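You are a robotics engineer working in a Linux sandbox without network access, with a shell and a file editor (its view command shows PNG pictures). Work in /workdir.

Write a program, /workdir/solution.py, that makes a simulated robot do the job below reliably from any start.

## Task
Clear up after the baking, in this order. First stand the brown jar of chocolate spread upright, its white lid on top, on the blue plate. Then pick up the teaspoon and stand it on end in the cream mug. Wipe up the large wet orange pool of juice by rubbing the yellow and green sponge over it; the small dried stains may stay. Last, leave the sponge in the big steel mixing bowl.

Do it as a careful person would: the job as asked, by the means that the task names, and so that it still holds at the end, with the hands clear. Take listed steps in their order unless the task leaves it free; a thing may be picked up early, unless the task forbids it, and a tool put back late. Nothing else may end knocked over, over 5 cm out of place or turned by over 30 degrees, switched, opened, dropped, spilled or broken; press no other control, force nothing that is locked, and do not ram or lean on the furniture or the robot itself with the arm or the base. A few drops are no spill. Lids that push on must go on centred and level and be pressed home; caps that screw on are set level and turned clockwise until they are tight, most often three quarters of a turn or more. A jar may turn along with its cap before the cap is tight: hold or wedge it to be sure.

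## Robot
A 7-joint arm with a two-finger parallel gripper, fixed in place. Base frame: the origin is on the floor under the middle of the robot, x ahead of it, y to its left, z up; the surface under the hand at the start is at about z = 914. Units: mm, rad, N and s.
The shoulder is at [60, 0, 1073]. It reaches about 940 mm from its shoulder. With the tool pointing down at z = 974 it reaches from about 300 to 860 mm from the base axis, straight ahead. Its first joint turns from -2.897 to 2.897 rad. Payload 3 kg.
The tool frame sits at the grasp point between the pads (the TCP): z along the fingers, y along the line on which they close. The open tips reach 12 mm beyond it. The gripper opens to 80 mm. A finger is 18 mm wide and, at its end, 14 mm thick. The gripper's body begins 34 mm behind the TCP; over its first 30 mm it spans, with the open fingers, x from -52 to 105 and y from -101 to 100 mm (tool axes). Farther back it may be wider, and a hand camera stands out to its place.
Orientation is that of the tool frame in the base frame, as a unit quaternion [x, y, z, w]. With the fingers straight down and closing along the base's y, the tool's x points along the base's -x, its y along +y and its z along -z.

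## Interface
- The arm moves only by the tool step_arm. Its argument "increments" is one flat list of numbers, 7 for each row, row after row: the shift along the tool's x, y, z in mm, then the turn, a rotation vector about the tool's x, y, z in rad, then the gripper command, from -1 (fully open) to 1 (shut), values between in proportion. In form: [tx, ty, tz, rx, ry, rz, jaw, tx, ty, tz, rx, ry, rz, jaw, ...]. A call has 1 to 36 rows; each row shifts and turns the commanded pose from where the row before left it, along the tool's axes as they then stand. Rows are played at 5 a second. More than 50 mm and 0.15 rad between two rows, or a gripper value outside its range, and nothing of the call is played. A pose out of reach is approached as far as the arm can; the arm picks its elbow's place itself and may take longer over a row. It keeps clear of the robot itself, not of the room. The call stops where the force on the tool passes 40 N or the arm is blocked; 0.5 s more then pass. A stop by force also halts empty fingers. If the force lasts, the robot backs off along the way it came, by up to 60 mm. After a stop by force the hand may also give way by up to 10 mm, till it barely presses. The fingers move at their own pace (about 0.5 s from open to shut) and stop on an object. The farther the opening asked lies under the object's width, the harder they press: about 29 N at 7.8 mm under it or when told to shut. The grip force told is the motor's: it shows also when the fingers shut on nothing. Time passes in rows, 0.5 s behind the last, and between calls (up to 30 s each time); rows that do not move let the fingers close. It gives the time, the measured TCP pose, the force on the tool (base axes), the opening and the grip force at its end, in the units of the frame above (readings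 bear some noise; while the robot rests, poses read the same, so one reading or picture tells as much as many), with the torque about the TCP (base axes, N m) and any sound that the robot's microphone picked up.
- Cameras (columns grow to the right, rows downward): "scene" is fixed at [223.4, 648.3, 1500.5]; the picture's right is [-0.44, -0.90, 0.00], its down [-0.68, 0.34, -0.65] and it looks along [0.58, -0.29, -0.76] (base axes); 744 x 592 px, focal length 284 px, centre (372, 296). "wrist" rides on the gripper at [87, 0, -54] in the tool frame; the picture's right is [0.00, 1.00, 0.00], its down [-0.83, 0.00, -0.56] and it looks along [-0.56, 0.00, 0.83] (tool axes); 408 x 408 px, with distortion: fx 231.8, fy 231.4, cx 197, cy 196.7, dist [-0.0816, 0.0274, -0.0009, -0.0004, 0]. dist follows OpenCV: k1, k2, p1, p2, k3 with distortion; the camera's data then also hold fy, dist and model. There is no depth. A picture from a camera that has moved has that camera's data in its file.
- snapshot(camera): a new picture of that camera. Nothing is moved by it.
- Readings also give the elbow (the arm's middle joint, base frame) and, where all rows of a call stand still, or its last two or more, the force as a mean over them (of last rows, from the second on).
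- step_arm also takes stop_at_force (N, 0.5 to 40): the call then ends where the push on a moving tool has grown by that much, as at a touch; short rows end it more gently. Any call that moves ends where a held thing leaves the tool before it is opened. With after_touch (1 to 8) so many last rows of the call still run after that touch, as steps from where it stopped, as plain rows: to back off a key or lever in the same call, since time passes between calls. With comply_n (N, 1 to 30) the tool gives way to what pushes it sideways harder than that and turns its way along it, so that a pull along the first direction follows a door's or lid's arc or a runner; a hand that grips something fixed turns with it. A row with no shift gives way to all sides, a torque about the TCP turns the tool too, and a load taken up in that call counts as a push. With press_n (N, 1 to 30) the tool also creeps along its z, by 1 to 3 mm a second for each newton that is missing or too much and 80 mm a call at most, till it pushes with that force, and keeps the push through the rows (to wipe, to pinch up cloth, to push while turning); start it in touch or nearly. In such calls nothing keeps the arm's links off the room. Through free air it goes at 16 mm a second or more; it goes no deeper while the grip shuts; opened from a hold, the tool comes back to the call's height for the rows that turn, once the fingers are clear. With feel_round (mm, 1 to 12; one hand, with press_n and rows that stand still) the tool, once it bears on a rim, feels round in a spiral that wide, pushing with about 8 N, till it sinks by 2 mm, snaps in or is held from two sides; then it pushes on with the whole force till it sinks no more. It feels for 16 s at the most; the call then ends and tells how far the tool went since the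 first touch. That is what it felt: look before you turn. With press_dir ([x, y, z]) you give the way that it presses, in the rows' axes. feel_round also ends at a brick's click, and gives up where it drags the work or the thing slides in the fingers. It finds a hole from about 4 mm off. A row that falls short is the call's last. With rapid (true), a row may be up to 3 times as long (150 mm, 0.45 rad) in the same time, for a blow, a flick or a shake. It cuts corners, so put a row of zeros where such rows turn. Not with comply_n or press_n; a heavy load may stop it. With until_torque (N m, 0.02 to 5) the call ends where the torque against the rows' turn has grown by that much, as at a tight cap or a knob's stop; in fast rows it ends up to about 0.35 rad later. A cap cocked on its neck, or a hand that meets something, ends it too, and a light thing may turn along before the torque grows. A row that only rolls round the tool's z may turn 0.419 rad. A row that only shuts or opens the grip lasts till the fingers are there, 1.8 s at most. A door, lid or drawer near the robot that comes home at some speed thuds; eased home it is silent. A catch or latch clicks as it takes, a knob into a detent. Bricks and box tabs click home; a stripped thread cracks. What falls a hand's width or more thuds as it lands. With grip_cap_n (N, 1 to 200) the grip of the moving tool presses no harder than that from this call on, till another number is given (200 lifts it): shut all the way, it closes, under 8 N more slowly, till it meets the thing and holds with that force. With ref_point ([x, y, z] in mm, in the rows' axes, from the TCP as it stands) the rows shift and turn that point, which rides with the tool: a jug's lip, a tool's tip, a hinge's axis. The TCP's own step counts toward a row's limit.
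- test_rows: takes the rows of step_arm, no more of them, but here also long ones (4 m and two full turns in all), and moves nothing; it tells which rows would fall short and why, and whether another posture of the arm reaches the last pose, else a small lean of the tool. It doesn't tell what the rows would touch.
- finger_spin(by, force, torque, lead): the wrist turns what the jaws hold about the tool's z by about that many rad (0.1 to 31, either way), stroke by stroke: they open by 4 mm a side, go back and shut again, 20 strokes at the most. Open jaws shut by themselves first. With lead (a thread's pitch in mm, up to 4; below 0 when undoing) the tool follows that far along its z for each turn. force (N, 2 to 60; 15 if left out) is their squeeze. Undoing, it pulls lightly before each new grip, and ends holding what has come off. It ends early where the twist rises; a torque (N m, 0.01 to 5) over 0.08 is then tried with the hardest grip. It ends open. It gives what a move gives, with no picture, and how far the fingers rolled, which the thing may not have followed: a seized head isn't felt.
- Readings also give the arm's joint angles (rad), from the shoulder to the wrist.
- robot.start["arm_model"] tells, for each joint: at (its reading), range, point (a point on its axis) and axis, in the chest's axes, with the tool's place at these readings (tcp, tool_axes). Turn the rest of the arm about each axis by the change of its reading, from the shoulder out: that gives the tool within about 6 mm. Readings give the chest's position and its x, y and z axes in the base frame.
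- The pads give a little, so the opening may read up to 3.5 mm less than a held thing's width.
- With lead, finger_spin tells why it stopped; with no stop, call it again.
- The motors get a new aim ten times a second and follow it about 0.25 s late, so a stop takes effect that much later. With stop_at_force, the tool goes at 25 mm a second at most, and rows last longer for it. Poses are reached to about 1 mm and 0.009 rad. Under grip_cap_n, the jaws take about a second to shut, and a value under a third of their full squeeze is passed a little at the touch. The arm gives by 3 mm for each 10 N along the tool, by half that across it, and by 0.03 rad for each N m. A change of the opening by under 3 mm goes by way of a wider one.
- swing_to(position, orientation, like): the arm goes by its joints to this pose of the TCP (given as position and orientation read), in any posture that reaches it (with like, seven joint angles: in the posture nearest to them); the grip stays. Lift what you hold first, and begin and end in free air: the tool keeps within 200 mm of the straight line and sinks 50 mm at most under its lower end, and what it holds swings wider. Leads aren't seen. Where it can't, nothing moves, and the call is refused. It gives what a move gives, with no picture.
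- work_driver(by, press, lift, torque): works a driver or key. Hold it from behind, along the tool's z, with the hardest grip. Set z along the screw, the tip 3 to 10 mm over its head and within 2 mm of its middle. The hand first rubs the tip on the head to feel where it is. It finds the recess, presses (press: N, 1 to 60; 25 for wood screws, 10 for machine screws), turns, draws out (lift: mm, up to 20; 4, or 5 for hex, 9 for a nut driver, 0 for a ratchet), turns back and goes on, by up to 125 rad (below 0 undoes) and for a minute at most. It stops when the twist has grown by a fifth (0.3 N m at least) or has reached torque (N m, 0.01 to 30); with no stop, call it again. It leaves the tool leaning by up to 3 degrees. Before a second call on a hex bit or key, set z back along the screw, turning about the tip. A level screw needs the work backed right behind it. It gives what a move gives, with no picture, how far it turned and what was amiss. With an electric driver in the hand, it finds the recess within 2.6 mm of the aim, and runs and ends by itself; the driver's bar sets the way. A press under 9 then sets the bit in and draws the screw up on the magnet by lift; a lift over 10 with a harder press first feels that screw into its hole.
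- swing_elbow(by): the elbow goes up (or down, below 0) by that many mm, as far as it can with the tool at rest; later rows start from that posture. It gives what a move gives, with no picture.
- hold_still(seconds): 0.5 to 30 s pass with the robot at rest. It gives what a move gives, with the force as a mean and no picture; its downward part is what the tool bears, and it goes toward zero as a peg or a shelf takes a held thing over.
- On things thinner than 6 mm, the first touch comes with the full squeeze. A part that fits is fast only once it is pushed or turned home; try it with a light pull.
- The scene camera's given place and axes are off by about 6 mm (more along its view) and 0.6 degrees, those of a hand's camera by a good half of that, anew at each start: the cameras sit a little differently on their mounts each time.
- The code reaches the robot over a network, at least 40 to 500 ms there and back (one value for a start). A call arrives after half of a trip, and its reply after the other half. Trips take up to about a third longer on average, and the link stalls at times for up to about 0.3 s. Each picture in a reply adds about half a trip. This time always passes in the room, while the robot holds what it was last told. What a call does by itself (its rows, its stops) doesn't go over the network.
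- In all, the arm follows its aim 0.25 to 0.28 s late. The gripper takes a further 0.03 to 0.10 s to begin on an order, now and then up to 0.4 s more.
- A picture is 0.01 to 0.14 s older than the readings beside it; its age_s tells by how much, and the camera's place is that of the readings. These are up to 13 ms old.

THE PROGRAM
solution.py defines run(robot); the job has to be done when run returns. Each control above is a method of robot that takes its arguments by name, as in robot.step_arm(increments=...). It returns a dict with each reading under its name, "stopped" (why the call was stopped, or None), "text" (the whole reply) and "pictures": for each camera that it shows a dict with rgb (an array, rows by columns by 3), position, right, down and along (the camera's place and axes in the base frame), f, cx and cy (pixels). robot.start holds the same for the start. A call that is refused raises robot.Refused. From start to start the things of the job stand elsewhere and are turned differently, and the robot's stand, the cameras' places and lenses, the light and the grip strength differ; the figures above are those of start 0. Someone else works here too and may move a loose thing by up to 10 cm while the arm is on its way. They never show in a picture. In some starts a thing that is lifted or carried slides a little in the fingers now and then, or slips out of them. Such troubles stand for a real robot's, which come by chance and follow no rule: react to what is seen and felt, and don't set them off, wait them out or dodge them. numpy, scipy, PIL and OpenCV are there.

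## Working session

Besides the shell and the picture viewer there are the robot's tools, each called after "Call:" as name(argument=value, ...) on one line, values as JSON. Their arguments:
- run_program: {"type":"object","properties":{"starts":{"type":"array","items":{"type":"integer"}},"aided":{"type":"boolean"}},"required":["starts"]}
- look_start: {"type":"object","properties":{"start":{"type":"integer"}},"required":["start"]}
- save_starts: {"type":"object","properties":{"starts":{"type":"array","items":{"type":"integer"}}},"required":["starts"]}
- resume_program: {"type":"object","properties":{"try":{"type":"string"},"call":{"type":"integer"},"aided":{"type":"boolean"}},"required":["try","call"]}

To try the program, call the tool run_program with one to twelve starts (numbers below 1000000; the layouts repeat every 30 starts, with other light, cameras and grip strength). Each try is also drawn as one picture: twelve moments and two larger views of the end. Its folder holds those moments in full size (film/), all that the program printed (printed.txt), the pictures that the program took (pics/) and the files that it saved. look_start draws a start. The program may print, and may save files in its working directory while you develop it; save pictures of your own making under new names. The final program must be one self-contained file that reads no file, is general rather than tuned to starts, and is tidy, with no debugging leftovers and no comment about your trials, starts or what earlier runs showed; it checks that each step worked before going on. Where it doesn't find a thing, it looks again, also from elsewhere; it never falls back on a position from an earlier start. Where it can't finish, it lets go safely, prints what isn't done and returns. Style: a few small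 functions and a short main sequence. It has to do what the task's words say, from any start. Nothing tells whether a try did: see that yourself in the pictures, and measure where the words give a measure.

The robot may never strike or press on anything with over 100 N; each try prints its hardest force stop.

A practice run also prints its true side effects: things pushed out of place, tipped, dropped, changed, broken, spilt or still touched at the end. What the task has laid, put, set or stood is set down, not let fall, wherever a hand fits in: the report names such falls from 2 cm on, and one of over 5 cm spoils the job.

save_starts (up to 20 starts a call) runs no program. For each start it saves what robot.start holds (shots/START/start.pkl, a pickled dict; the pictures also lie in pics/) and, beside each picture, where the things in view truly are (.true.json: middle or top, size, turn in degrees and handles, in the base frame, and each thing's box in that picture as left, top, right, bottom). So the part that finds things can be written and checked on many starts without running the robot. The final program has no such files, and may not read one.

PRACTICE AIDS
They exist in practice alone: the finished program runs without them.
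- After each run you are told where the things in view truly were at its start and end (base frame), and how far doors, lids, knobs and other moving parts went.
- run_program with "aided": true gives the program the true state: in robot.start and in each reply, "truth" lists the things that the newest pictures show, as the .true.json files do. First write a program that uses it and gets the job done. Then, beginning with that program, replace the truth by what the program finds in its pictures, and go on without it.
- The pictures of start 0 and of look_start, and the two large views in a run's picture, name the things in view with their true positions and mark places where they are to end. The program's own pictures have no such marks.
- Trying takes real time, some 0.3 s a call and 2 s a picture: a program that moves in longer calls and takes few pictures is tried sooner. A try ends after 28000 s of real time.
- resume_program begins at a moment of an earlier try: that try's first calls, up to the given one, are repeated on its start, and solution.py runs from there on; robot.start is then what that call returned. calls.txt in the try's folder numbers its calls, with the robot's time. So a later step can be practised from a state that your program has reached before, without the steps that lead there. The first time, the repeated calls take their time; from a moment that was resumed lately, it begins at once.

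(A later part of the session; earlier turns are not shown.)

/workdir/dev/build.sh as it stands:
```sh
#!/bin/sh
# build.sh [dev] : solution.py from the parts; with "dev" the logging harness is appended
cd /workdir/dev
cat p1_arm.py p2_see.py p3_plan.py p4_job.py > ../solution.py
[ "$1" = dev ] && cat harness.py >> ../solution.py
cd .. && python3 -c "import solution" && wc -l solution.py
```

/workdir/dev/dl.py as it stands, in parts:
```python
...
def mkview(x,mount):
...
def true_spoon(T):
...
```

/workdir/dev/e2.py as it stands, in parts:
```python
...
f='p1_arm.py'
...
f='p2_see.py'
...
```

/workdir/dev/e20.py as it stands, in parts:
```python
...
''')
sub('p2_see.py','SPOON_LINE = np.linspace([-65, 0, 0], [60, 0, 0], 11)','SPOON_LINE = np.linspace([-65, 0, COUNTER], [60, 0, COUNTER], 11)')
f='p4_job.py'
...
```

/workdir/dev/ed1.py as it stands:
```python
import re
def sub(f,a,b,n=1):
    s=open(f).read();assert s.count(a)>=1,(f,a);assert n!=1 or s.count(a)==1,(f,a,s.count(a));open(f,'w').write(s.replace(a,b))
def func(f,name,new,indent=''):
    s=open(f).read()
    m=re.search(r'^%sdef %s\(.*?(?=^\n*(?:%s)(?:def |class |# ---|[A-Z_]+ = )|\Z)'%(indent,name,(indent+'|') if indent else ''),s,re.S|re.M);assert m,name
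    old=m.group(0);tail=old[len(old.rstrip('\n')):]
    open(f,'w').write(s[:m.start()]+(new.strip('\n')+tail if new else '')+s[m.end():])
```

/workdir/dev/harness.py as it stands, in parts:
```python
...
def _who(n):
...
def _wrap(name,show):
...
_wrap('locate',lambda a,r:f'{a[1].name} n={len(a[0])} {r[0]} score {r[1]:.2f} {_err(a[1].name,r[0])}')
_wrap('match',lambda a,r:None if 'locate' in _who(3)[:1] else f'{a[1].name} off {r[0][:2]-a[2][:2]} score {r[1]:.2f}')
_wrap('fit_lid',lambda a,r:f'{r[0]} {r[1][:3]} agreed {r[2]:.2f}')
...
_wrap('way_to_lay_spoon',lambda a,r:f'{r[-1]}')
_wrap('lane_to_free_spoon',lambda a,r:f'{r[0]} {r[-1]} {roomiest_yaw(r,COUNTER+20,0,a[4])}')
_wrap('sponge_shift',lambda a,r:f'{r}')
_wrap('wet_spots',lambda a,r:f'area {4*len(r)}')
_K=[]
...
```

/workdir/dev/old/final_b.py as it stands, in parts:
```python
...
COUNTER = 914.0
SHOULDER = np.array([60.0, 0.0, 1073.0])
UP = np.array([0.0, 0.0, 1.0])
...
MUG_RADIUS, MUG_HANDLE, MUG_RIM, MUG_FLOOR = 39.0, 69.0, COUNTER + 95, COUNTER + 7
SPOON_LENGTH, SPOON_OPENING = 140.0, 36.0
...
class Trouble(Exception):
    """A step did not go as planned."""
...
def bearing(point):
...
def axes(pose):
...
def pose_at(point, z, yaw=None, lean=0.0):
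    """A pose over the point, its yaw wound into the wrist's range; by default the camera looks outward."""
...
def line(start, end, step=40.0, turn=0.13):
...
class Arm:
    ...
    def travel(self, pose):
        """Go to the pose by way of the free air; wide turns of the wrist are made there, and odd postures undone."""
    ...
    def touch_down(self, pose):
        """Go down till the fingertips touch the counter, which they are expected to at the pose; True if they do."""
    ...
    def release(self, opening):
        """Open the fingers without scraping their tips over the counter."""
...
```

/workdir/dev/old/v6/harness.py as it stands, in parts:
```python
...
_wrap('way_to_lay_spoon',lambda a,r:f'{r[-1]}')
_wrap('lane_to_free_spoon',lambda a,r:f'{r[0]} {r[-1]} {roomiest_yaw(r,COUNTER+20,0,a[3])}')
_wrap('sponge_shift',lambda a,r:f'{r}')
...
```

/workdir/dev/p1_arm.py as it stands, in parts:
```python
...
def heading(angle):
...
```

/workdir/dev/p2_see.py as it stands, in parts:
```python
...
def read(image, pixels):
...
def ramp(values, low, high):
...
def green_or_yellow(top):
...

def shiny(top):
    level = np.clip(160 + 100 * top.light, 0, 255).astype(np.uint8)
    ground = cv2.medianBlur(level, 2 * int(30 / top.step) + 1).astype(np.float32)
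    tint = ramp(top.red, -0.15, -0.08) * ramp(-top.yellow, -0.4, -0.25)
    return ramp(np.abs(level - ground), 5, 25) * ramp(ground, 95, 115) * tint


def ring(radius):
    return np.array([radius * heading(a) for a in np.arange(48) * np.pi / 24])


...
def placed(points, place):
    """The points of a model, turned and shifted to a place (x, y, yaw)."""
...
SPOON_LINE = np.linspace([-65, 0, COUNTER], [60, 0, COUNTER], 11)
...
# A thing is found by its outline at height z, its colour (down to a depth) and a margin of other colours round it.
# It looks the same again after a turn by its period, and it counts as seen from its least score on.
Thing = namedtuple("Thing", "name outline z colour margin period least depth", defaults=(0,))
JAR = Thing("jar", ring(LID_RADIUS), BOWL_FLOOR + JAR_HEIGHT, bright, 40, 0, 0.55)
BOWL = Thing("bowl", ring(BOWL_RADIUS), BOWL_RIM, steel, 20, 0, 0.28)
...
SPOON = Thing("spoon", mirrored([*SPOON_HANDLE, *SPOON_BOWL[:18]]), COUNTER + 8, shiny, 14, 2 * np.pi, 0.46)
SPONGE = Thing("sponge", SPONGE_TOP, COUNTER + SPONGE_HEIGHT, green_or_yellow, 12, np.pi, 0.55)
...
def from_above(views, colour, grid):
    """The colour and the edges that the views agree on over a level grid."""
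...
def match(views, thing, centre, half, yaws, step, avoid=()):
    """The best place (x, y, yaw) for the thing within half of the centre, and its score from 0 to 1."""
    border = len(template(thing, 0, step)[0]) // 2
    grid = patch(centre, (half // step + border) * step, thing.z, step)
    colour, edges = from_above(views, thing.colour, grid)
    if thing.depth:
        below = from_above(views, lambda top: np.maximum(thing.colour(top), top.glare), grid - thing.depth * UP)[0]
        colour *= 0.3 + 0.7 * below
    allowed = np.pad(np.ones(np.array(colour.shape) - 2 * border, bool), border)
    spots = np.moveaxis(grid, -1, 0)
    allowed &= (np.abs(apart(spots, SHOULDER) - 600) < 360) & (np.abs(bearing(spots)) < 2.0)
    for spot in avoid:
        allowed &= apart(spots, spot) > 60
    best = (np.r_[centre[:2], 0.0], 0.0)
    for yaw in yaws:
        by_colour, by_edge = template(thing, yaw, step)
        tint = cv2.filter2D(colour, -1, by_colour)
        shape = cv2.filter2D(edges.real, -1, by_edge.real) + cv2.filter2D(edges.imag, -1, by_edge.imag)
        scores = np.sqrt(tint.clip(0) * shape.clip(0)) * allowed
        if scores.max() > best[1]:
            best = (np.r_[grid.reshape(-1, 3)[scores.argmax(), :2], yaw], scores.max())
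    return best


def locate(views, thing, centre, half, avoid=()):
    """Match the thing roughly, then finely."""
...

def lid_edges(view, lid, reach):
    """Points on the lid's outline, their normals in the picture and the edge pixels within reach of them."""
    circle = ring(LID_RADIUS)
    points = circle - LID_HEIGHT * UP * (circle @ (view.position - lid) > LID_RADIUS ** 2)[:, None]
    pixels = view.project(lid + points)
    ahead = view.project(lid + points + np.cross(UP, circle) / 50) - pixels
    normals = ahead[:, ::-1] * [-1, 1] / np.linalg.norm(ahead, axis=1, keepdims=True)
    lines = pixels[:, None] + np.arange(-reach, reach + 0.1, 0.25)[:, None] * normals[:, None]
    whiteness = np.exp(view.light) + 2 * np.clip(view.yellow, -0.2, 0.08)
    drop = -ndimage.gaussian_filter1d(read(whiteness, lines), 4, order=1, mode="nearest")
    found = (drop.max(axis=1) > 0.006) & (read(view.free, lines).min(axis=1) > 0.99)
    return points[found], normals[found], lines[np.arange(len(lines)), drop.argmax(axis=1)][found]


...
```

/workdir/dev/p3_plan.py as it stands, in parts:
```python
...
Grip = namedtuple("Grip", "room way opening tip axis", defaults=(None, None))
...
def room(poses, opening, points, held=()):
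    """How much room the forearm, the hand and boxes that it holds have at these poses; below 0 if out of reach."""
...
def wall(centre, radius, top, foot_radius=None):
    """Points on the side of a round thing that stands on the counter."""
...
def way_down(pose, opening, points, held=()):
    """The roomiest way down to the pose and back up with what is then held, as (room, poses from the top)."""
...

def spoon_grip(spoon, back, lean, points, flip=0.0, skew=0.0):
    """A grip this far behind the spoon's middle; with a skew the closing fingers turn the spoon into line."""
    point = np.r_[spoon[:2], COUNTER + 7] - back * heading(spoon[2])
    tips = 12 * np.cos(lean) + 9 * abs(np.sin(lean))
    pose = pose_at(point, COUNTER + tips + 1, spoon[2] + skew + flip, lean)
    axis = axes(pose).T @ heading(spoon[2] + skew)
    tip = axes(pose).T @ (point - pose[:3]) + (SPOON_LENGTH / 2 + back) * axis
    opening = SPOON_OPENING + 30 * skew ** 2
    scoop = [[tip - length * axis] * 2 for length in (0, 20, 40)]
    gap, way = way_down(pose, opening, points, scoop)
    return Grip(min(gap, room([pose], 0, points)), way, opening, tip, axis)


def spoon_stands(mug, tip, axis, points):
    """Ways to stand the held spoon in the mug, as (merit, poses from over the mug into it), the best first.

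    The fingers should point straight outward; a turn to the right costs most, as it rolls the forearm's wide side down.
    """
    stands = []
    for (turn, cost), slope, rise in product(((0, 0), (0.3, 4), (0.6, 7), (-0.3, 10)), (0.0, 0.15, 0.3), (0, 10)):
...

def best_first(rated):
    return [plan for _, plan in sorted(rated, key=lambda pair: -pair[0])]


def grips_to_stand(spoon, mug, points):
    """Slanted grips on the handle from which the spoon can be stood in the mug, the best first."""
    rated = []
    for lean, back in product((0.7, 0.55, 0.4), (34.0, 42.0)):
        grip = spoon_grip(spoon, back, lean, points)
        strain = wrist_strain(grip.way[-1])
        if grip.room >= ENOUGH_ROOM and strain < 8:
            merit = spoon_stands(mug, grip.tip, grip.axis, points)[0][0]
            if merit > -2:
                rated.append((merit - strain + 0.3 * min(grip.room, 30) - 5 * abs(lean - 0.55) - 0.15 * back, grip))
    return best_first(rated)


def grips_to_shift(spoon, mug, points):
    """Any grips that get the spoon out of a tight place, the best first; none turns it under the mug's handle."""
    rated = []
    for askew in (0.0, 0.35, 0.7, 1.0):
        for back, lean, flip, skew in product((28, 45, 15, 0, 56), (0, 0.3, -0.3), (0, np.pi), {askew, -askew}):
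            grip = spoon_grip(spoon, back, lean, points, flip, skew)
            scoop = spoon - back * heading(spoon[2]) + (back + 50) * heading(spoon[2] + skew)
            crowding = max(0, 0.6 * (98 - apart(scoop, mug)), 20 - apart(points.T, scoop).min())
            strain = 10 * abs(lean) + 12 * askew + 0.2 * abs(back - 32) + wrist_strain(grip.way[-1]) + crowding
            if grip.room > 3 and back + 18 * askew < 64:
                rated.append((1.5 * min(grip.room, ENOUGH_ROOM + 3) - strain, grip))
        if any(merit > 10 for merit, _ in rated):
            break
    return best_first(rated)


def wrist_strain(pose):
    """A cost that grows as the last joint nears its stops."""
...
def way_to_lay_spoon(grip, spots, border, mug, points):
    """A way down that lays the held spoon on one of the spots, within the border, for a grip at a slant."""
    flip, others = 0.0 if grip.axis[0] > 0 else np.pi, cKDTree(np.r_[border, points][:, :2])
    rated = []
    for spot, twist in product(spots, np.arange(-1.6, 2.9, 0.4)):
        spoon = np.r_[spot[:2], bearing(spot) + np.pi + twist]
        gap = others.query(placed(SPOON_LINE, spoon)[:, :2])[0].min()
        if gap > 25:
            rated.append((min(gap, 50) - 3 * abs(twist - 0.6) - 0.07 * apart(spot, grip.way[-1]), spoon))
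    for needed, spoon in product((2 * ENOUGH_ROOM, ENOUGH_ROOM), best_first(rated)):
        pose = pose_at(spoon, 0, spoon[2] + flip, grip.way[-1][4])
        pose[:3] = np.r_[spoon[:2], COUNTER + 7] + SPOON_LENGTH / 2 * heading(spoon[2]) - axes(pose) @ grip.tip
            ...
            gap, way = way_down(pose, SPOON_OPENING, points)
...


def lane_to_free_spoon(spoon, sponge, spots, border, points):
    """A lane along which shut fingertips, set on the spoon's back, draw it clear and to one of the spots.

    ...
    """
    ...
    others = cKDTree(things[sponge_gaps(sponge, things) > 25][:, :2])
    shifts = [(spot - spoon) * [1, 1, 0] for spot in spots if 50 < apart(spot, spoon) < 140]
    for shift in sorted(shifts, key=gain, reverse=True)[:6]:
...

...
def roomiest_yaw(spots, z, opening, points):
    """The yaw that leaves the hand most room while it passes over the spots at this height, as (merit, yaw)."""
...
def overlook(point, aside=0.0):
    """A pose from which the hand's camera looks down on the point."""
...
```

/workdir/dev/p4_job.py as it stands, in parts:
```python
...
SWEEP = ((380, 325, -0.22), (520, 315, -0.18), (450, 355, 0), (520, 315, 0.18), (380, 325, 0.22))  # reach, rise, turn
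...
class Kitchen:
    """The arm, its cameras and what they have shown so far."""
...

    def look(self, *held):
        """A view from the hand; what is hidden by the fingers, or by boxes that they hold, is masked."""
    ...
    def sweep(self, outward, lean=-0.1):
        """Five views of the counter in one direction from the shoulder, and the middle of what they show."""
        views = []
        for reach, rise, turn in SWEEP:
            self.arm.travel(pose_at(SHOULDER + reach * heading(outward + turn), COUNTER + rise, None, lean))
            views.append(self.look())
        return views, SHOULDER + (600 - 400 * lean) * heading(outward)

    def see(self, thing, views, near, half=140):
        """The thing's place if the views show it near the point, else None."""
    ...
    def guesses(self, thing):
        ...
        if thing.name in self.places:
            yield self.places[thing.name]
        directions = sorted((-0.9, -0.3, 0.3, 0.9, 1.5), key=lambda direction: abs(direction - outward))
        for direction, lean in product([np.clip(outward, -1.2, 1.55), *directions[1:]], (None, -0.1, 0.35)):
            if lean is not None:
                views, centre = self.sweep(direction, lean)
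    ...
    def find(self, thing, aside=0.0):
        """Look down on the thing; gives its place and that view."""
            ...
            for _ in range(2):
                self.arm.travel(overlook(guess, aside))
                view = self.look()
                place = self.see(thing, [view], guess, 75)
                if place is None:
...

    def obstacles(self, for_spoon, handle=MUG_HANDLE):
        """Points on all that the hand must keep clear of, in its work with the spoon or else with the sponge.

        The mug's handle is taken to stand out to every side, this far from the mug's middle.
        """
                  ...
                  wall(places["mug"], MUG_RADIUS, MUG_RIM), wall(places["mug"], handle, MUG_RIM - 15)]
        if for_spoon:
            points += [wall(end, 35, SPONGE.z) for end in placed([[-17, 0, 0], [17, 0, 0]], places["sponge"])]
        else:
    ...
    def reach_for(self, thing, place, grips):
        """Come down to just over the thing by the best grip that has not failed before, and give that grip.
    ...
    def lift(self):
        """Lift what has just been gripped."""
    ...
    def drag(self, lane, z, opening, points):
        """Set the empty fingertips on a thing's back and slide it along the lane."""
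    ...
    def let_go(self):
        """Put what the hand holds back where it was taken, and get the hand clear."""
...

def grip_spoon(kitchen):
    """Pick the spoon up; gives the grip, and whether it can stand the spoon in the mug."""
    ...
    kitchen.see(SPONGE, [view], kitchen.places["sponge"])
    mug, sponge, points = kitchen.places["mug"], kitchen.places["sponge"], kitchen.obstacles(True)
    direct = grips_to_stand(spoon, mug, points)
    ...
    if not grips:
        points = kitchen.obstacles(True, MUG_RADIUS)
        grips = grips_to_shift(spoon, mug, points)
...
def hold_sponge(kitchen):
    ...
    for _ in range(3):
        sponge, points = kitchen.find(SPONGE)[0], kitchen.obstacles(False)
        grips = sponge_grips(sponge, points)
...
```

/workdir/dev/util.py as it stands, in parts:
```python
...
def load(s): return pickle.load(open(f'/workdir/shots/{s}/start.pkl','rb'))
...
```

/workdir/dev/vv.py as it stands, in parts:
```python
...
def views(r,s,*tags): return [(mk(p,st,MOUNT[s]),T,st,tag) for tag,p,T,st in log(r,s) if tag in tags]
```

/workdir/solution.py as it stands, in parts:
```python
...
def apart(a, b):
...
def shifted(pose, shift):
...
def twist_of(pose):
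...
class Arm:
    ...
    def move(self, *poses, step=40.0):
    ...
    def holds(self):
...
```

View /workdir/dev/m.png

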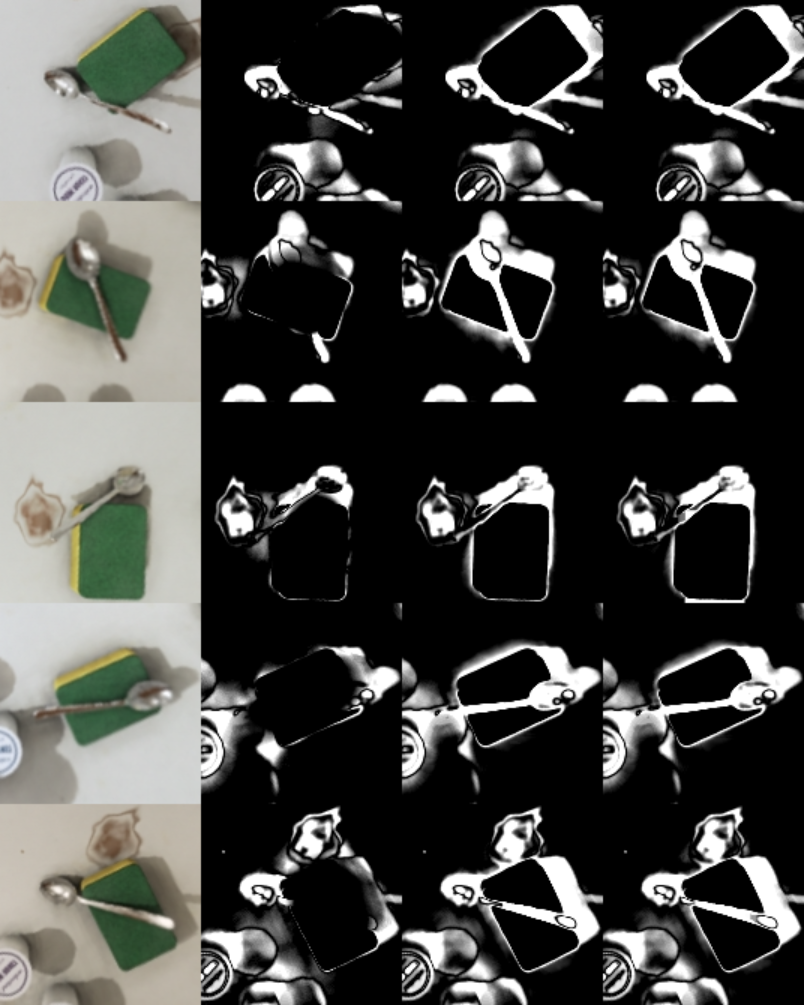

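```bash
cd /workdir/dev; cp p2_see.py old/p2_e20.py; cp p3_plan.py old/p3_e20.py; cp p4_job.py old/p4_e20.py; cp p1_arm.py old/p1_e20.py
cat > e21.py <<'E'
from ed1 import *
func('p2_see.py','shiny','''
def shiny(top):
    level = np.clip(160 + 100 * top.light, 0, 255)
    ground = (level + green_or_yellow(top) * (220 - level)).astype(np.uint8)
    ground = cv2.medianBlur(ground, 2 * int(30 / top.step) + 1).astype(np.float32)
    tint = ramp(top.red, -0.15, -0.08) * ramp(-top.yellow, -0.4, -0.25)
    return ramp(np.abs(level - ground), 5, 25) * ramp(ground, 95, 115) * tint
''')
sub('p2_see.py','''least depth", defaults=(0,))''','''least depth slope", defaults=(0, np.zeros(3)))''')
sub('p2_see.py','''    colour, edges = from_above(views, thing.colour, grid)
    if thing.depth''','''    grid[..., 2] += grid @ thing.slope
    colour, edges = from_above(views, thing.colour, grid)
    if thing.depth''')
sub('p2_see.py','''def lid_edges(''','''def spoon_model(spoon):
    """The thing to look for, for a spoon that lies at (x, y, yaw, rise over the counter, dip of its tip)."""
    slope = -np.tan(spoon[4]) * heading(spoon[2])
    return SPOON._replace(z=SPOON.z + spoon[3] - slope @ spoon[:3], slope=slope,
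                          outline=SPOON.outline * [np.cos(spoon[4]), 1, 1])


def lid_edges(''')
E
python3 e21.py
cat > d6.py <<'E'
from dl import *
S=pickle.load(open('sv.pkl','rb'))
def fit(views,place):
    def rated(rise,dip,place,half,yaws,step):
        p,s=match(views,spoon_model(np.r_[place,rise,dip]),place,half,place[2]+yaws,step);return s,np.r_[p,rise,dip]
    R=[rated(r,d,place,30,np.linspace(-.24,.24,7),2.5) for r,d in product(np.arange(0,45,7),np.linspace(-.48,.48,7)) if r>=50*abs(d)-3]
    flat=R[0];b=max(R,key=lambda r:r[0])[1]
    R=[rated(b[3]+r,b[4]+d,b[:3],6,np.linspace(-.06,.06,5),1.5) for r,d in product((-3.5,0,3.5),(-.08,0,.08))]
    return max(R,key=lambda r:r[0]),rated(0,0,flat[1][:3],6,np.linspace(-.06,.06,5),1.5)[0]
if __name__=='__main__':
  for s in S[:int(sys.argv[1])]:
    V=[mkview(x,s['mount']) for x in s['pics']];t=true_spoon(s['pics'][4][2]);t0=time.time();t[3]-=921
    v=V[5] if s['name'] not in('D385','D398') else V[2]
    p,sc=locate([v],SPOON,t,75)
    (s3,f),flat=fit([V[1],V[3],v],p);e=f-t;e[2]=np.angle(np.exp(1j*e[2]))
    print(s['name'],f'single {sc:.2f} fit {s3:.2f} flat {flat:.2f}',t[3:],e,f'{time.time()-t0:.0f}s')
E
python3 d6.py 53
```

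```text
D370 single 0.59 fit 0.47 flat 0.40 [22.    0.37] [ 2.5  -4.5  -0.1   6.    0.11] 2s
D374 single 0.69 fit 0.67 flat 0.52 [30.   -0.05] [-3.   -2.   -0.02  1.5  -0.11] 2s
D377 single 0.41 fit 0.38 flat 0.33 [21.    0.38] [-11.5    9.    -0.14   0.    -0.3 ] 2s
D381 single 0.58 fit 0.53 flat 0.36 [30.   -0.05] [ 2.5   2.5  -0.04 -2.   -0.11] 2s
D385 single 0.35 fit 0.41 flat 0.35 [ 8.   -0.05] [-10.5    5.     0.06  23.5   -0.27] 2s
D391 single 0.66 fit 0.61 flat 0.48 [26.    0.48] [-2.   -1.   -0.02 -1.5  -0.  ] 2s
D398 single 0.31 fit 0.23 flat 0.19 [12.   0.1] [-69.5    4.     1.26  33.5    0.3 ] 2s
358.0 single 0.69 fit 0.68 flat 0.67 [ 0. -0.] [ 4.5  -3.5  -0.09 -3.5   0.  ] 2s
363.0 single 0.71 fit 0.69 flat 0.67 [ 0. -0.] [-1.   -0.5  -0.01  3.5  -0.08] 2s
365.0 single 0.71 fit 0.69 flat 0.69 [ 0. -0.] [ 4.    2.    0.06 -3.5   0.  ] 2s
366.0 single 0.72 fit 0.72 flat 0.68 [ 0. -0.] [ 0.5  -1.5   0.02  3.5  -0.16] 2s
367.0 single 0.64 fit 0.64 flat 0.63 [ 0. -0.] [-0.5  -2.5   0.03 -3.5  -0.08] 2s
368.0 single 0.61 fit 0.60 flat 0.59 [ 0. -0.] [ 1.   -4.    0.02  3.5   0.  ] 2s
369.0 single 0.71 fit 0.65 flat 0.64 [ 0. -0.] [ 3.5  -1.5   0.   -3.5  -0.08] 2s
370.0 single 0.76 fit 0.75 flat 0.72 [ 0. -0.] [ 3.5   0.    0.01 -3.5  -0.08] 2s
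371.0 single 0.71 fit 0.66 flat 0.62 [ 0. -0.] [ 2.   -1.    0.05  3.5  -0.16] 2s
372.0 single 0.75 fit 0.73 flat 0.70 [ 0. -0.] [ 0.    3.   -0.04  3.5  -0.16] 2s
373.0 single 0.67 fit 0.61 flat 0.61 [ 0. -0.] [ 0.   -1.    0.01  0.   -0.08] 2s
374.0 single 0.72 fit 0.74 flat 0.73 [ 0. -0.] [ 2.5  -2.5   0.03 -3.5  -0.08] 2s
375.0 single 0.75 fit 0.69 flat 0.66 [ 0. -0.] [-1.    0.   -0.13  3.5  -0.24] 2s
376.0 single 0.73 fit 0.68 flat 0.66 [ 0. -0.] [ 1.   -3.5   0.03  3.5  -0.16] 2s
377.0 single 0.74 fit 0.75 flat 0.74 [ 0. -0.] [ 2.5  -2.   -0.02 -3.5  -0.08] 2s
378.0 single 0.70 fit 0.71 flat 0.67 [ 0. -0.] [ 2.   -1.    0.04  0.   -0.08] 2s
378.1 single 0.73 fit 0.71 flat 0.70 [ 0. -0.] [ 3.5  -1.    0.01 -3.5   0.  ] 2s
379.0 single 0.76 fit 0.77 flat 0.73 [ 0. -0.] [ 3.5   0.   -0.03 -3.5  -0.08] 2s
380.0 single 0.62 fit 0.60 flat 0.58 [ 0. -0.] [ 5.   -2.5  -0.05 -3.5   0.  ] 2s
380.1 single 0.69 fit 0.68 flat 0.65 [ 0. -0.] [ 0.   -2.5   0.01  0.   -0.08] 2s
380.2 single 0.67 fit 0.65 flat 0.63 [ 0. -0.] [-0.5  -5.   -0.02  3.5  -0.08] 2s
381.0 single 0.75 fit 0.74 flat 0.72 [ 0. -0.] [ 3.5   0.   -0.06 -3.5  -0.08] 2s
381.1 single 0.68 fit 0.62 flat 0.61 [ 0. -0.] [ 4.    1.5  -0.03 -3.5  -0.08] 2s
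382.0 single 0.72 fit 0.71 flat 0.71 [ 0. -0.] [ 2.5  -2.5  -0.02 -3.5  -0.08] 2s
382.1 single 0.57 fit 0.60 flat 0.58 [ 0. -0.] [ 0.5   0.    0.03  0.   -0.08] 2s
382.2 single 0.60 fit 0.59 flat 0.59 [ 0. -0.] [ 1.5   0.    0.    0.   -0.08] 2s
383.0 single 0.69 fit 0.65 flat 0.59 [ 0. -0.] [ 4.    2.5  -0.01 -3.5  -0.08] 2s
384.0 single 0.70 fit 0.74 flat 0.70 [ 0. -0.] [ 1.5  -2.5   0.05 -3.5  -0.08] 2s
384.1 single 0.71 fit 0.73 flat 0.69 [ 0. -0.] [-2.    0.   -0.01  3.5  -0.16] 2s
385.0 single 0.74 fit 0.72 flat 0.70 [ 0. -0.] [ 1.    1.5   0.01  3.5  -0.16] 2s
385.1 single 0.73 fit 0.65 flat 0.63 [ 0. -0.] [ 1.    0.    0.02 -3.5  -0.08] 2s
386.0 single 0.73 fit 0.72 flat 0.70 [ 0. -0.] [ 2.5  -2.5  -0.02 -3.5  -0.08] 2s
370.0 single 0.76 fit 0.72 flat 0.71 [ 0. -0.] [ 2.   -5.5   0.12  7.   -0.24] 2s
371.0 single 0.74 fit 0.66 flat 0.63 [ 0. -0.] [ 2.5  -1.    0.05  3.5  -0.16] 2s
374.0 single 0.73 fit 0.75 flat 0.73 [ 0. -0.] [ 1.   -2.5   0.03  0.   -0.08] 2s
377.0 single 0.76 fit 0.75 flat 0.74 [ 0. -0.] [ 0.   -2.   -0.02  3.5  -0.08] 2s
381.0 single 0.76 fit 0.75 flat 0.72 [ 0. -0.] [ 3.5  -1.5  -0.06 -3.5  -0.08] 2s
387.0 single 0.66 fit 0.67 flat 0.66 [ 0. -0.] [ 0.   -1.   -0.   -3.5  -0.08] 2s
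387.1 single 0.68 fit 0.67 flat 0.64 [ 0. -0.] [ 0.5  -2.    0.   -3.5  -0.08] 2s
388.0 single 0.65 fit 0.63 flat 0.60 [ 0. -0.] [ 2.5   0.5  -0.06 -3.5  -0.08] 2s
390.0 single 0.78 fit 0.79 flat 0.78 [ 0. -0.] [ 4.   -1.    0.01  0.   -0.08] 2s
391.0 single 0.74 fit 0.76 flat 0.71 [ 0. -0.] [ 0.   -2.5   0.06 -3.5  -0.08] 2s
397.0 single 0.68 fit 0.69 flat 0.67 [ 0. -0.] [ 4.   -2.   -0.04 -3.5   0.  ] 2s
397.1 single 0.66 fit 0.63 flat 0.62 [ 0. -0.] [ 2.5  -2.    0.02 -3.5  -0.08] 2s
398.0 single 0.62 fit 0.60 flat 0.60 [ 0. -0.] [-1.   -4.    0.03  0.    0.  ] 2s
403.0 single 0.69 fit 0.62 flat 0.61 [ 0. -0.] [-4.   -2.   -0.03  7.   -0.16] 2s
```

```bash
cd /workdir/dev; diff <(cat old/p1_e20.py old/p2_e20.py old/p3_e20.py old/p4_e20.py) old/final_b.py; cat > e22.py <<'E'
from ed1 import *
sub('p2_see.py','''def lid_edges(''','''def fit_spoon(views, place):
    """Where and how the spoon that shows at the place lies; it may have come to rest on something."""
    def rated(spoon, half, span, step):
        model = spoon_model(spoon)
        found, score = match(views, model, spoon, half, spoon[2] + np.linspace(-span, span, 7), step)
        return score, np.r_[found, model.z + model.slope @ found - SPOON.z, spoon[4]]
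    lies = [(rise, dip) for rise, dip in product(range(0, 45, 7), np.linspace(-0.48, 0.48, 7)) if rise > 40 * abs(dip)]
    rough = best_first([rated(np.r_[place, lie], 30, 0.24, 2.5) for lie in [(0, 0), *lies]])[0]
    changes = product([0], [0], [0], (-4, 0, 4), (-0.08, 0, 0.08))
    spoon = best_first([rated(rough + change, 6, 0.06, 1.5) for change in changes])[0]
    return spoon if spoon[3] > 12 else np.r_[place, 0.0, 0.0]


def lid_edges(''')
func('p3_plan.py','best_first','')
sub('p2_see.py','''def ring(radius):''','''def best_first(rated):
    return [plan for _, plan in sorted(rated, key=lambda pair: -pair[0])]


def ring(radius):''')
sub('p2_see.py','''# It looks the same again after a turn by its period, and it counts as seen from its least score on.
''','''# It looks the same again after a turn by its period, and it counts as seen from its least score on.
# With a slope its outline lies in a slanted plane, and z is that plane's height over the origin.
''')
func('p3_plan.py','spoon_grip','''
def spoon_grip(spoon, back, lean, points, flip=0.0, skew=0.0):
    """A grip this far behind the spoon's middle; with a skew the closing fingers turn the spoon into line."""
    along, turned = (np.cos(spoon[4]) * heading(spoon[2] + turn) - np.sin(spoon[4]) * UP for turn in (0, skew))
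    point = np.r_[spoon[:2], COUNTER + 7 + spoon[3]] - back * along
    tips = 12 * np.cos(lean) + 9 * abs(np.sin(lean))
    pose = pose_at(point, point[2] - 6 + tips, spoon[2] + skew + flip, lean)
    axis = turned @ axes(pose)
    tip = (point - pose[:3]) @ axes(pose) + (SPOON_LENGTH / 2 + back) * axis
    opening = SPOON_OPENING + 30 * skew ** 2
    scoop = [[tip - length * axis] * 2 for length in (0, 20, 40)]
    gap, way = way_down(pose, opening, points, scoop)
    return Grip(min(gap, room([pose], 0, points)), way, opening, tip, axis)


def level_lean(grip):
    """The lean at which the grip holds the spoon level."""
    return np.arctan(grip.axis[2] / grip.axis[0])
''')
sub('p3_plan.py','grip = spoon_grip(spoon, back, lean, points)\n','grip = spoon_grip(spoon, back, min(lean - spoon[4], 0.7), points)\n')
sub('p3_plan.py','scoop = spoon - back','scoop = spoon[:3] - back')
sub('p3_plan.py','if grip.room > 3 and back + 18 * askew < 64:','if grip.room > 3 and back + 18 * askew < 64 and -0.35 < level_lean(grip) < 0.75:')
sub('p3_plan.py','spoon = np.r_[spot[:2], bearing(spot) + np.pi + twist]','spoon = np.r_[spot[:2], bearing(spot) + np.pi + twist, 0.0, 0.0]')
sub('p3_plan.py','spoon[2] + flip, grip.way[-1][4])','spoon[2] + flip, level_lean(grip))')
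sub('p3_plan.py','(spot - spoon) * [1, 1, 0]','(spot - spoon[:3]) * [1, 1, 0]')
sub('p4_job.py','''            yield self.places[thing.name]
''','''            yield self.places[thing.name]
        if thing is SPOON:
            yield self.places["sponge"]
''')
sub('p4_job.py','''    def look(self, *held):''','''    def look_from(self, pose):
        self.arm.travel(pose)
        return self.look()

    def look(self, *held):''')
sub('p4_job.py','''        views = []
        for reach, rise, turn in SWEEP:
            self.arm.travel(pose_at(SHOULDER + reach * heading(outward + turn), COUNTER + rise, None, lean))
            views.append(self.look())
        return''','''        views = [self.look_from(pose_at(SHOULDER + reach * heading(outward + turn), COUNTER + rise, None, lean))
                 for reach, rise, turn in SWEEP]
        return''')
sub('p4_job.py','''                self.arm.travel(overlook(guess, aside))
                view = self.look()
''','''                view = self.look_from(overlook(guess, aside))
''')
func('p4_job.py','grip_spoon','''
def find_spoon(kitchen):
    """Where and how the spoon lies; if it is raised, what was taken for clutter along it is forgotten."""
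    place, view = kitchen.find(SPOON)
    del kitchen.places["spoon"]
    kitchen.see(SPONGE, [view], kitchen.places["sponge"])
    spoon = fit_spoon([view] + [kitchen.look_from(overlook(place, aside)) for aside in (100, -100)], place)
    if spoon[3]:
        gaps = cKDTree(placed(SPOON_LINE, spoon)[:, :2]).query(kitchen.clutter[:, :2])[0]
        kitchen.clutter = kitchen.clutter[gaps > 22]
    return spoon


def grip_spoon(kitchen):
    """Pick the spoon up; gives the grip, and whether it can stand the spoon in the mug."""
    arm, spoon = kitchen.arm, find_spoon(kitchen)
    mug, sponge, raised = kitchen.places["mug"], kitchen.places["sponge"], spoon[3] > 0
    sponge_top = SPONGE.z - 10 * raised
    points = kitchen.obstacles(sponge_top)
    direct = grips_to_stand(spoon, mug, points)
    grips = direct or grips_to_shift(spoon, mug, points)
    if not grips:
        points = kitchen.obstacles(sponge_top, MUG_RADIUS)
        grips = grips_to_shift(spoon, mug, points)
    if not grips:
        lane = lane_to_free_spoon(spoon, sponge, kitchen.spots, kitchen.border, points)
        kitchen.drag(lane, COUNTER + 22 + spoon[3], 0, points)
        raise Trouble("the spoon first had to be drawn out of a tight place")
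    grip = kitchen.reach_for(spoon_model(spoon), spoon[:3], grips)
    if not arm.touch_down(grip.way[-1]) and not raised:
        raise Trouble("the fingertips did not touch down beside the spoon")
    for opening in np.arange(grip.opening - 10, 10, -10):
        arm.grip(opening)
    if not 1 < arm.grip(0, grip_cap_n=22) < 11 or arm.state["grasp_force"] < 7:
        arm.release(grip.opening)
        raise Trouble("the fingers did not get the spoon's handle")
    kitchen.spoon_at_mug = False
    kitchen.lift()
    return grip, bool(direct)
''')
sub('p4_job.py','def obstacles(self, for_spoon, handle=MUG_HANDLE):','def obstacles(self, sponge_top=SPONGE.z, handle=MUG_HANDLE):')
sub('p4_job.py','''in its work with the spoon or else with the sponge.

''','''the sponge up to this height; None if it is the tool.

''')
sub('p4_job.py','''        if for_spoon:
            points += [wall(end, 35, SPONGE.z)''','''        if sponge_top:
            points += [wall(end, 35, sponge_top)''')
sub('p4_job.py','obstacles(True, MUG_RADIUS)','obstacles(handle=MUG_RADIUS)')
sub('p4_job.py','obstacles(True)','obstacles()')
sub('p4_job.py','obstacles(False)','obstacles(None)',2)
E
python3 e22.py; sh build.sh
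```

```text
189,190c189,190
<         """Go down till the fingertips touch, which they are expected to at the pose at the latest; True if they do."""
<         return self.feel(shifted(pose, 4 * UP), 3) or self.feel(shifted(pose, -5 * UP), 3, 1.5)
---
>         """Go down till the fingertips touch the counter, which they are expected to at the pose; True if they do."""
>         return not self.feel(shifted(pose, 4 * UP), 3) and self.feel(shifted(pose, -5 * UP), 3, 1.5)
332c332
< SPOON_LINE = np.linspace([-65, 0, COUNTER], [60, 0, COUNTER], 11)
---
> SPOON_LINE = np.linspace([-65, 0, 0], [60, 0, 0], 11)
638,639c638
<     gap, way = way_down(pose, opening, points, scoop)
<     return Grip(min(gap, room([pose], 0, points)), way, opening, tip, axis)
---
>     return Grip(*way_down(pose, opening, points, scoop), opening, tip, axis)
716,720c715,716
< def lane_to_free_spoon(spoon, sponge, spots, border, points):
<     """A lane along which shut fingertips, set on the spoon's back, draw it clear and to one of the spots.
< 
<     The spoon may slide over the sponge, but not end there.
<     """
---
> def lane_to_free_spoon(spoon, spots, border, points):
>     """A lane along which shut fingertips, set on the spoon's back, draw it from a tight place to one of the spots."""
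722,725c718,719
<         gap = min(others.query((body + share * shift)[:, :2])[0].min() / share for share in (0.25, 0.5, 0.75, 1))
<         return min(gap, sponge_gaps(sponge, body + shift).min())
<     things, body = np.r_[border, points], placed(SPOON_LINE, spoon)
<     others = cKDTree(things[sponge_gaps(sponge, things) > 25][:, :2])
---
>         return min(others.query((body + share * shift)[:, :2])[0].min() / share for share in (0.25, 0.5, 0.75, 1))
>     others, body = cKDTree(np.r_[border, points][:, :2]), placed(SPOON_LINE, spoon)
727c721
<     for shift in sorted(shifts, key=gain, reverse=True)[:6]:
---
>     for shift in sorted(shifts, key=gain, reverse=True)[:3]:
1039c1033
<     mug, sponge, points = kitchen.places["mug"], kitchen.places["sponge"], kitchen.obstacles(True)
---
>     mug, points = kitchen.places["mug"], kitchen.obstacles(True)
1045,1047c1039,1041
<     if not grips or sponge_gaps(sponge, placed(SPOON_LINE, spoon)).min() < 2:
<         kitchen.drag(lane_to_free_spoon(spoon, sponge, kitchen.spots, kitchen.border, points), COUNTER + 22, 0, points)
<         raise Trouble("the spoon first had to be drawn out of a tight place or off the sponge")
---
>     if not grips:
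>         kitchen.drag(lane_to_free_spoon(spoon, kitchen.spots, kitchen.border, points), COUNTER + 22, 0, points)
>         raise Trouble("the spoon first had to be drawn out of a tight place")
1245 solution.py
```

```bash
cd /workdir/dev; cat > e23.py <<'E'
from ed1 import *
import re
s=open('old/final_b.py').read();f=re.search(r'def lane_to_free_spoon.*?get at the spoon"\)\n',s,re.S).group(0)
func('p3_plan.py','lane_to_free_spoon',f.replace('(spot - spoon)','(spot - spoon[:3])'))
sub('p2_see.py','[-65, 0, COUNTER], [60, 0, COUNTER]','[-65, 0, 0], [60, 0, 0]')
sub('p4_job.py','lane_to_free_spoon(spoon, sponge, ','lane_to_free_spoon(spoon, ')
sub('p4_job.py','''    mug, sponge, raised = kitchen.places["mug"], kitchen.places["sponge"], spoon[3] > 0
''','''    mug, raised = kitchen.places["mug"], spoon[3] > 0
''')
sub('harness.py','roomiest_yaw(r,COUNTER+20,0,a[4])','roomiest_yaw(r,COUNTER+20,0,a[3])')
sub('harness.py',"None if 'locate' in _who(3)[:1] else","None if _who(3)[0] in('locate','rated') else")
sub('harness.py',"_wrap('sponge_shift'","""def _lie():
    t=_K[-1].robot.T.get('teaspoon')
    if t: c=np.array(t['centre']);d=c-t['handles'][0];return np.array([c[0],c[1],np.arctan2(d[1],d[0])%6.283,c[2]-921,np.arctan2(-d[2],np.hypot(*d[:2]))])
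_wrap('fit_spoon',lambda a,r:f'{r} true {_lie()}')
_wrap('sponge_shift'""")
E
python3 e23.py
cat > drop.py <<'E'

# ---- drop test (practice only): after a lift of the spoon it is let fall on a chosen thing
_lift=Kitchen.lift;_dropped=[];_fails=[0]
def _droplift(k):
    _lift(k);arm=k.arm
    if arm.state['width']>12 or not arm.holds(): return
    if _dropped and _dropped[-1]: print('  REGRIPPED after',_fails[0]-1,'fails')
    raised=k.way_back[-1][2]>COUNTER+22;_fails[0]=0
    if _dropped: _dropped[-1]=0
    if len(_dropped)>=DROPS or (raised and not AGAIN): return
    _dropped.append(1)
    rng=np.random.default_rng(int(abs(k.mount[0])*1e4)+len(_dropped));T=k.robot.T
    mode=MODES[rng.integers(len(MODES))]
    local=_G[-1].tip-70*_G[-1].axis
    b=k.places['bowl']
    yaw=np.radians(T['steel mixing bowl']['yaw']);u=heading(yaw+np.pi/2);v=heading(yaw+np.pi)
    target,spread={'sponge':(k.places['sponge'],28),'dish':(b+260*u-10*v,40),'bowl':(b,40),'pods':(b+180*u+476*v,35),'mug':(k.places['mug'],35)}[mode]
    target=np.r_[target[:2],0]+np.r_[rng.normal(0,spread*.7,2),0]
    pts=k.obstacles()
    for h in range(55,260,15):
        ok=[q for q in [pose_at(target,0,bearing(target)+np.pi+twist_of(arm.pose)+t,level_lean(_G[-1])*.6) for t in rng.permutation([-1.2,-.8,-.4,0,.4,.8,1.2])] if wrist_strain(q)<2]
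        for q in ok: q[:3]=target+(COUNTER+h)*UP-axes(q)@local
        ok=[q for q in ok if room([q,shifted(q,40*UP),shifted(q,80*UP)],40,pts,[[local-[70,0,20],local+[70,0,20]]])>15]
        if ok: break
    q=ok[0];arm.travel(shifted(q,max(0,COUNTER+200-q[2])*UP));arm.move(q);arm.grip(36);arm.move(shifted(q,max(20,COUNTER+200-q[2])*UP))
    print('DROP',mode,target[:2].round(),h)
    raise Trouble('dropped for the test')
Kitchen.lift=_droplift
_G=[];_reach=Kitchen.reach_for
def _rf(k,*a): _G.append(_reach(k,*a));return _G[-1]
Kitchen.reach_for=_rf
_guesses=Kitchen.guesses
def _gs(k,thing):
    for i,g in enumerate(_guesses(k,thing)):
        if i>3 or thing.name=='spoon' and k.robot.n>_N[0]+110: return
        yield g
Kitchen.guesses=_gs
_N=[0];_fs=find_spoon
def find_spoon(k):
    _N[0]=k.robot.n;r=_fs(k)
    if _dropped: print('  lie',r[2:],'true',_lie()[2:],'off',round(apart(r,_lie())))
    return r
def persist(kitchen,step):
    if step.__name__ in SKIP: return True
    _fails[0]=0
    for _ in range(14):
        try: step(kitchen);return True
        except (Trouble,kitchen.robot.Refused) as t:
            if 'for the test' not in str(t): print('  ',t)
            _fails[0]+=1+2*('nowhere' in str(t))
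        with suppress(Trouble,kitchen.robot.Refused): kitchen.let_go()
        if _fails[0]>5: print('  GAVE UP',_lie());return False
E
cat > dropbuild.sh <<'E'
#!/bin/sh
# dropbuild.sh "'sponge','dish'" DROPS AGAIN "SKIP": dev build with the drop test
cd /workdir/dev; sh build.sh dev; cat drop.py >> ../solution.py; echo "MODES=[$1];DROPS=$2;AGAIN=$3;SKIP='$4'" >> ../solution.py; cd ..; python3 -c "import solution"
E
sh dropbuild.sh "'sponge'" 3 0 "wipe_pool leave_sponge_in_bowl"
```

```text
1329 solution.py
```

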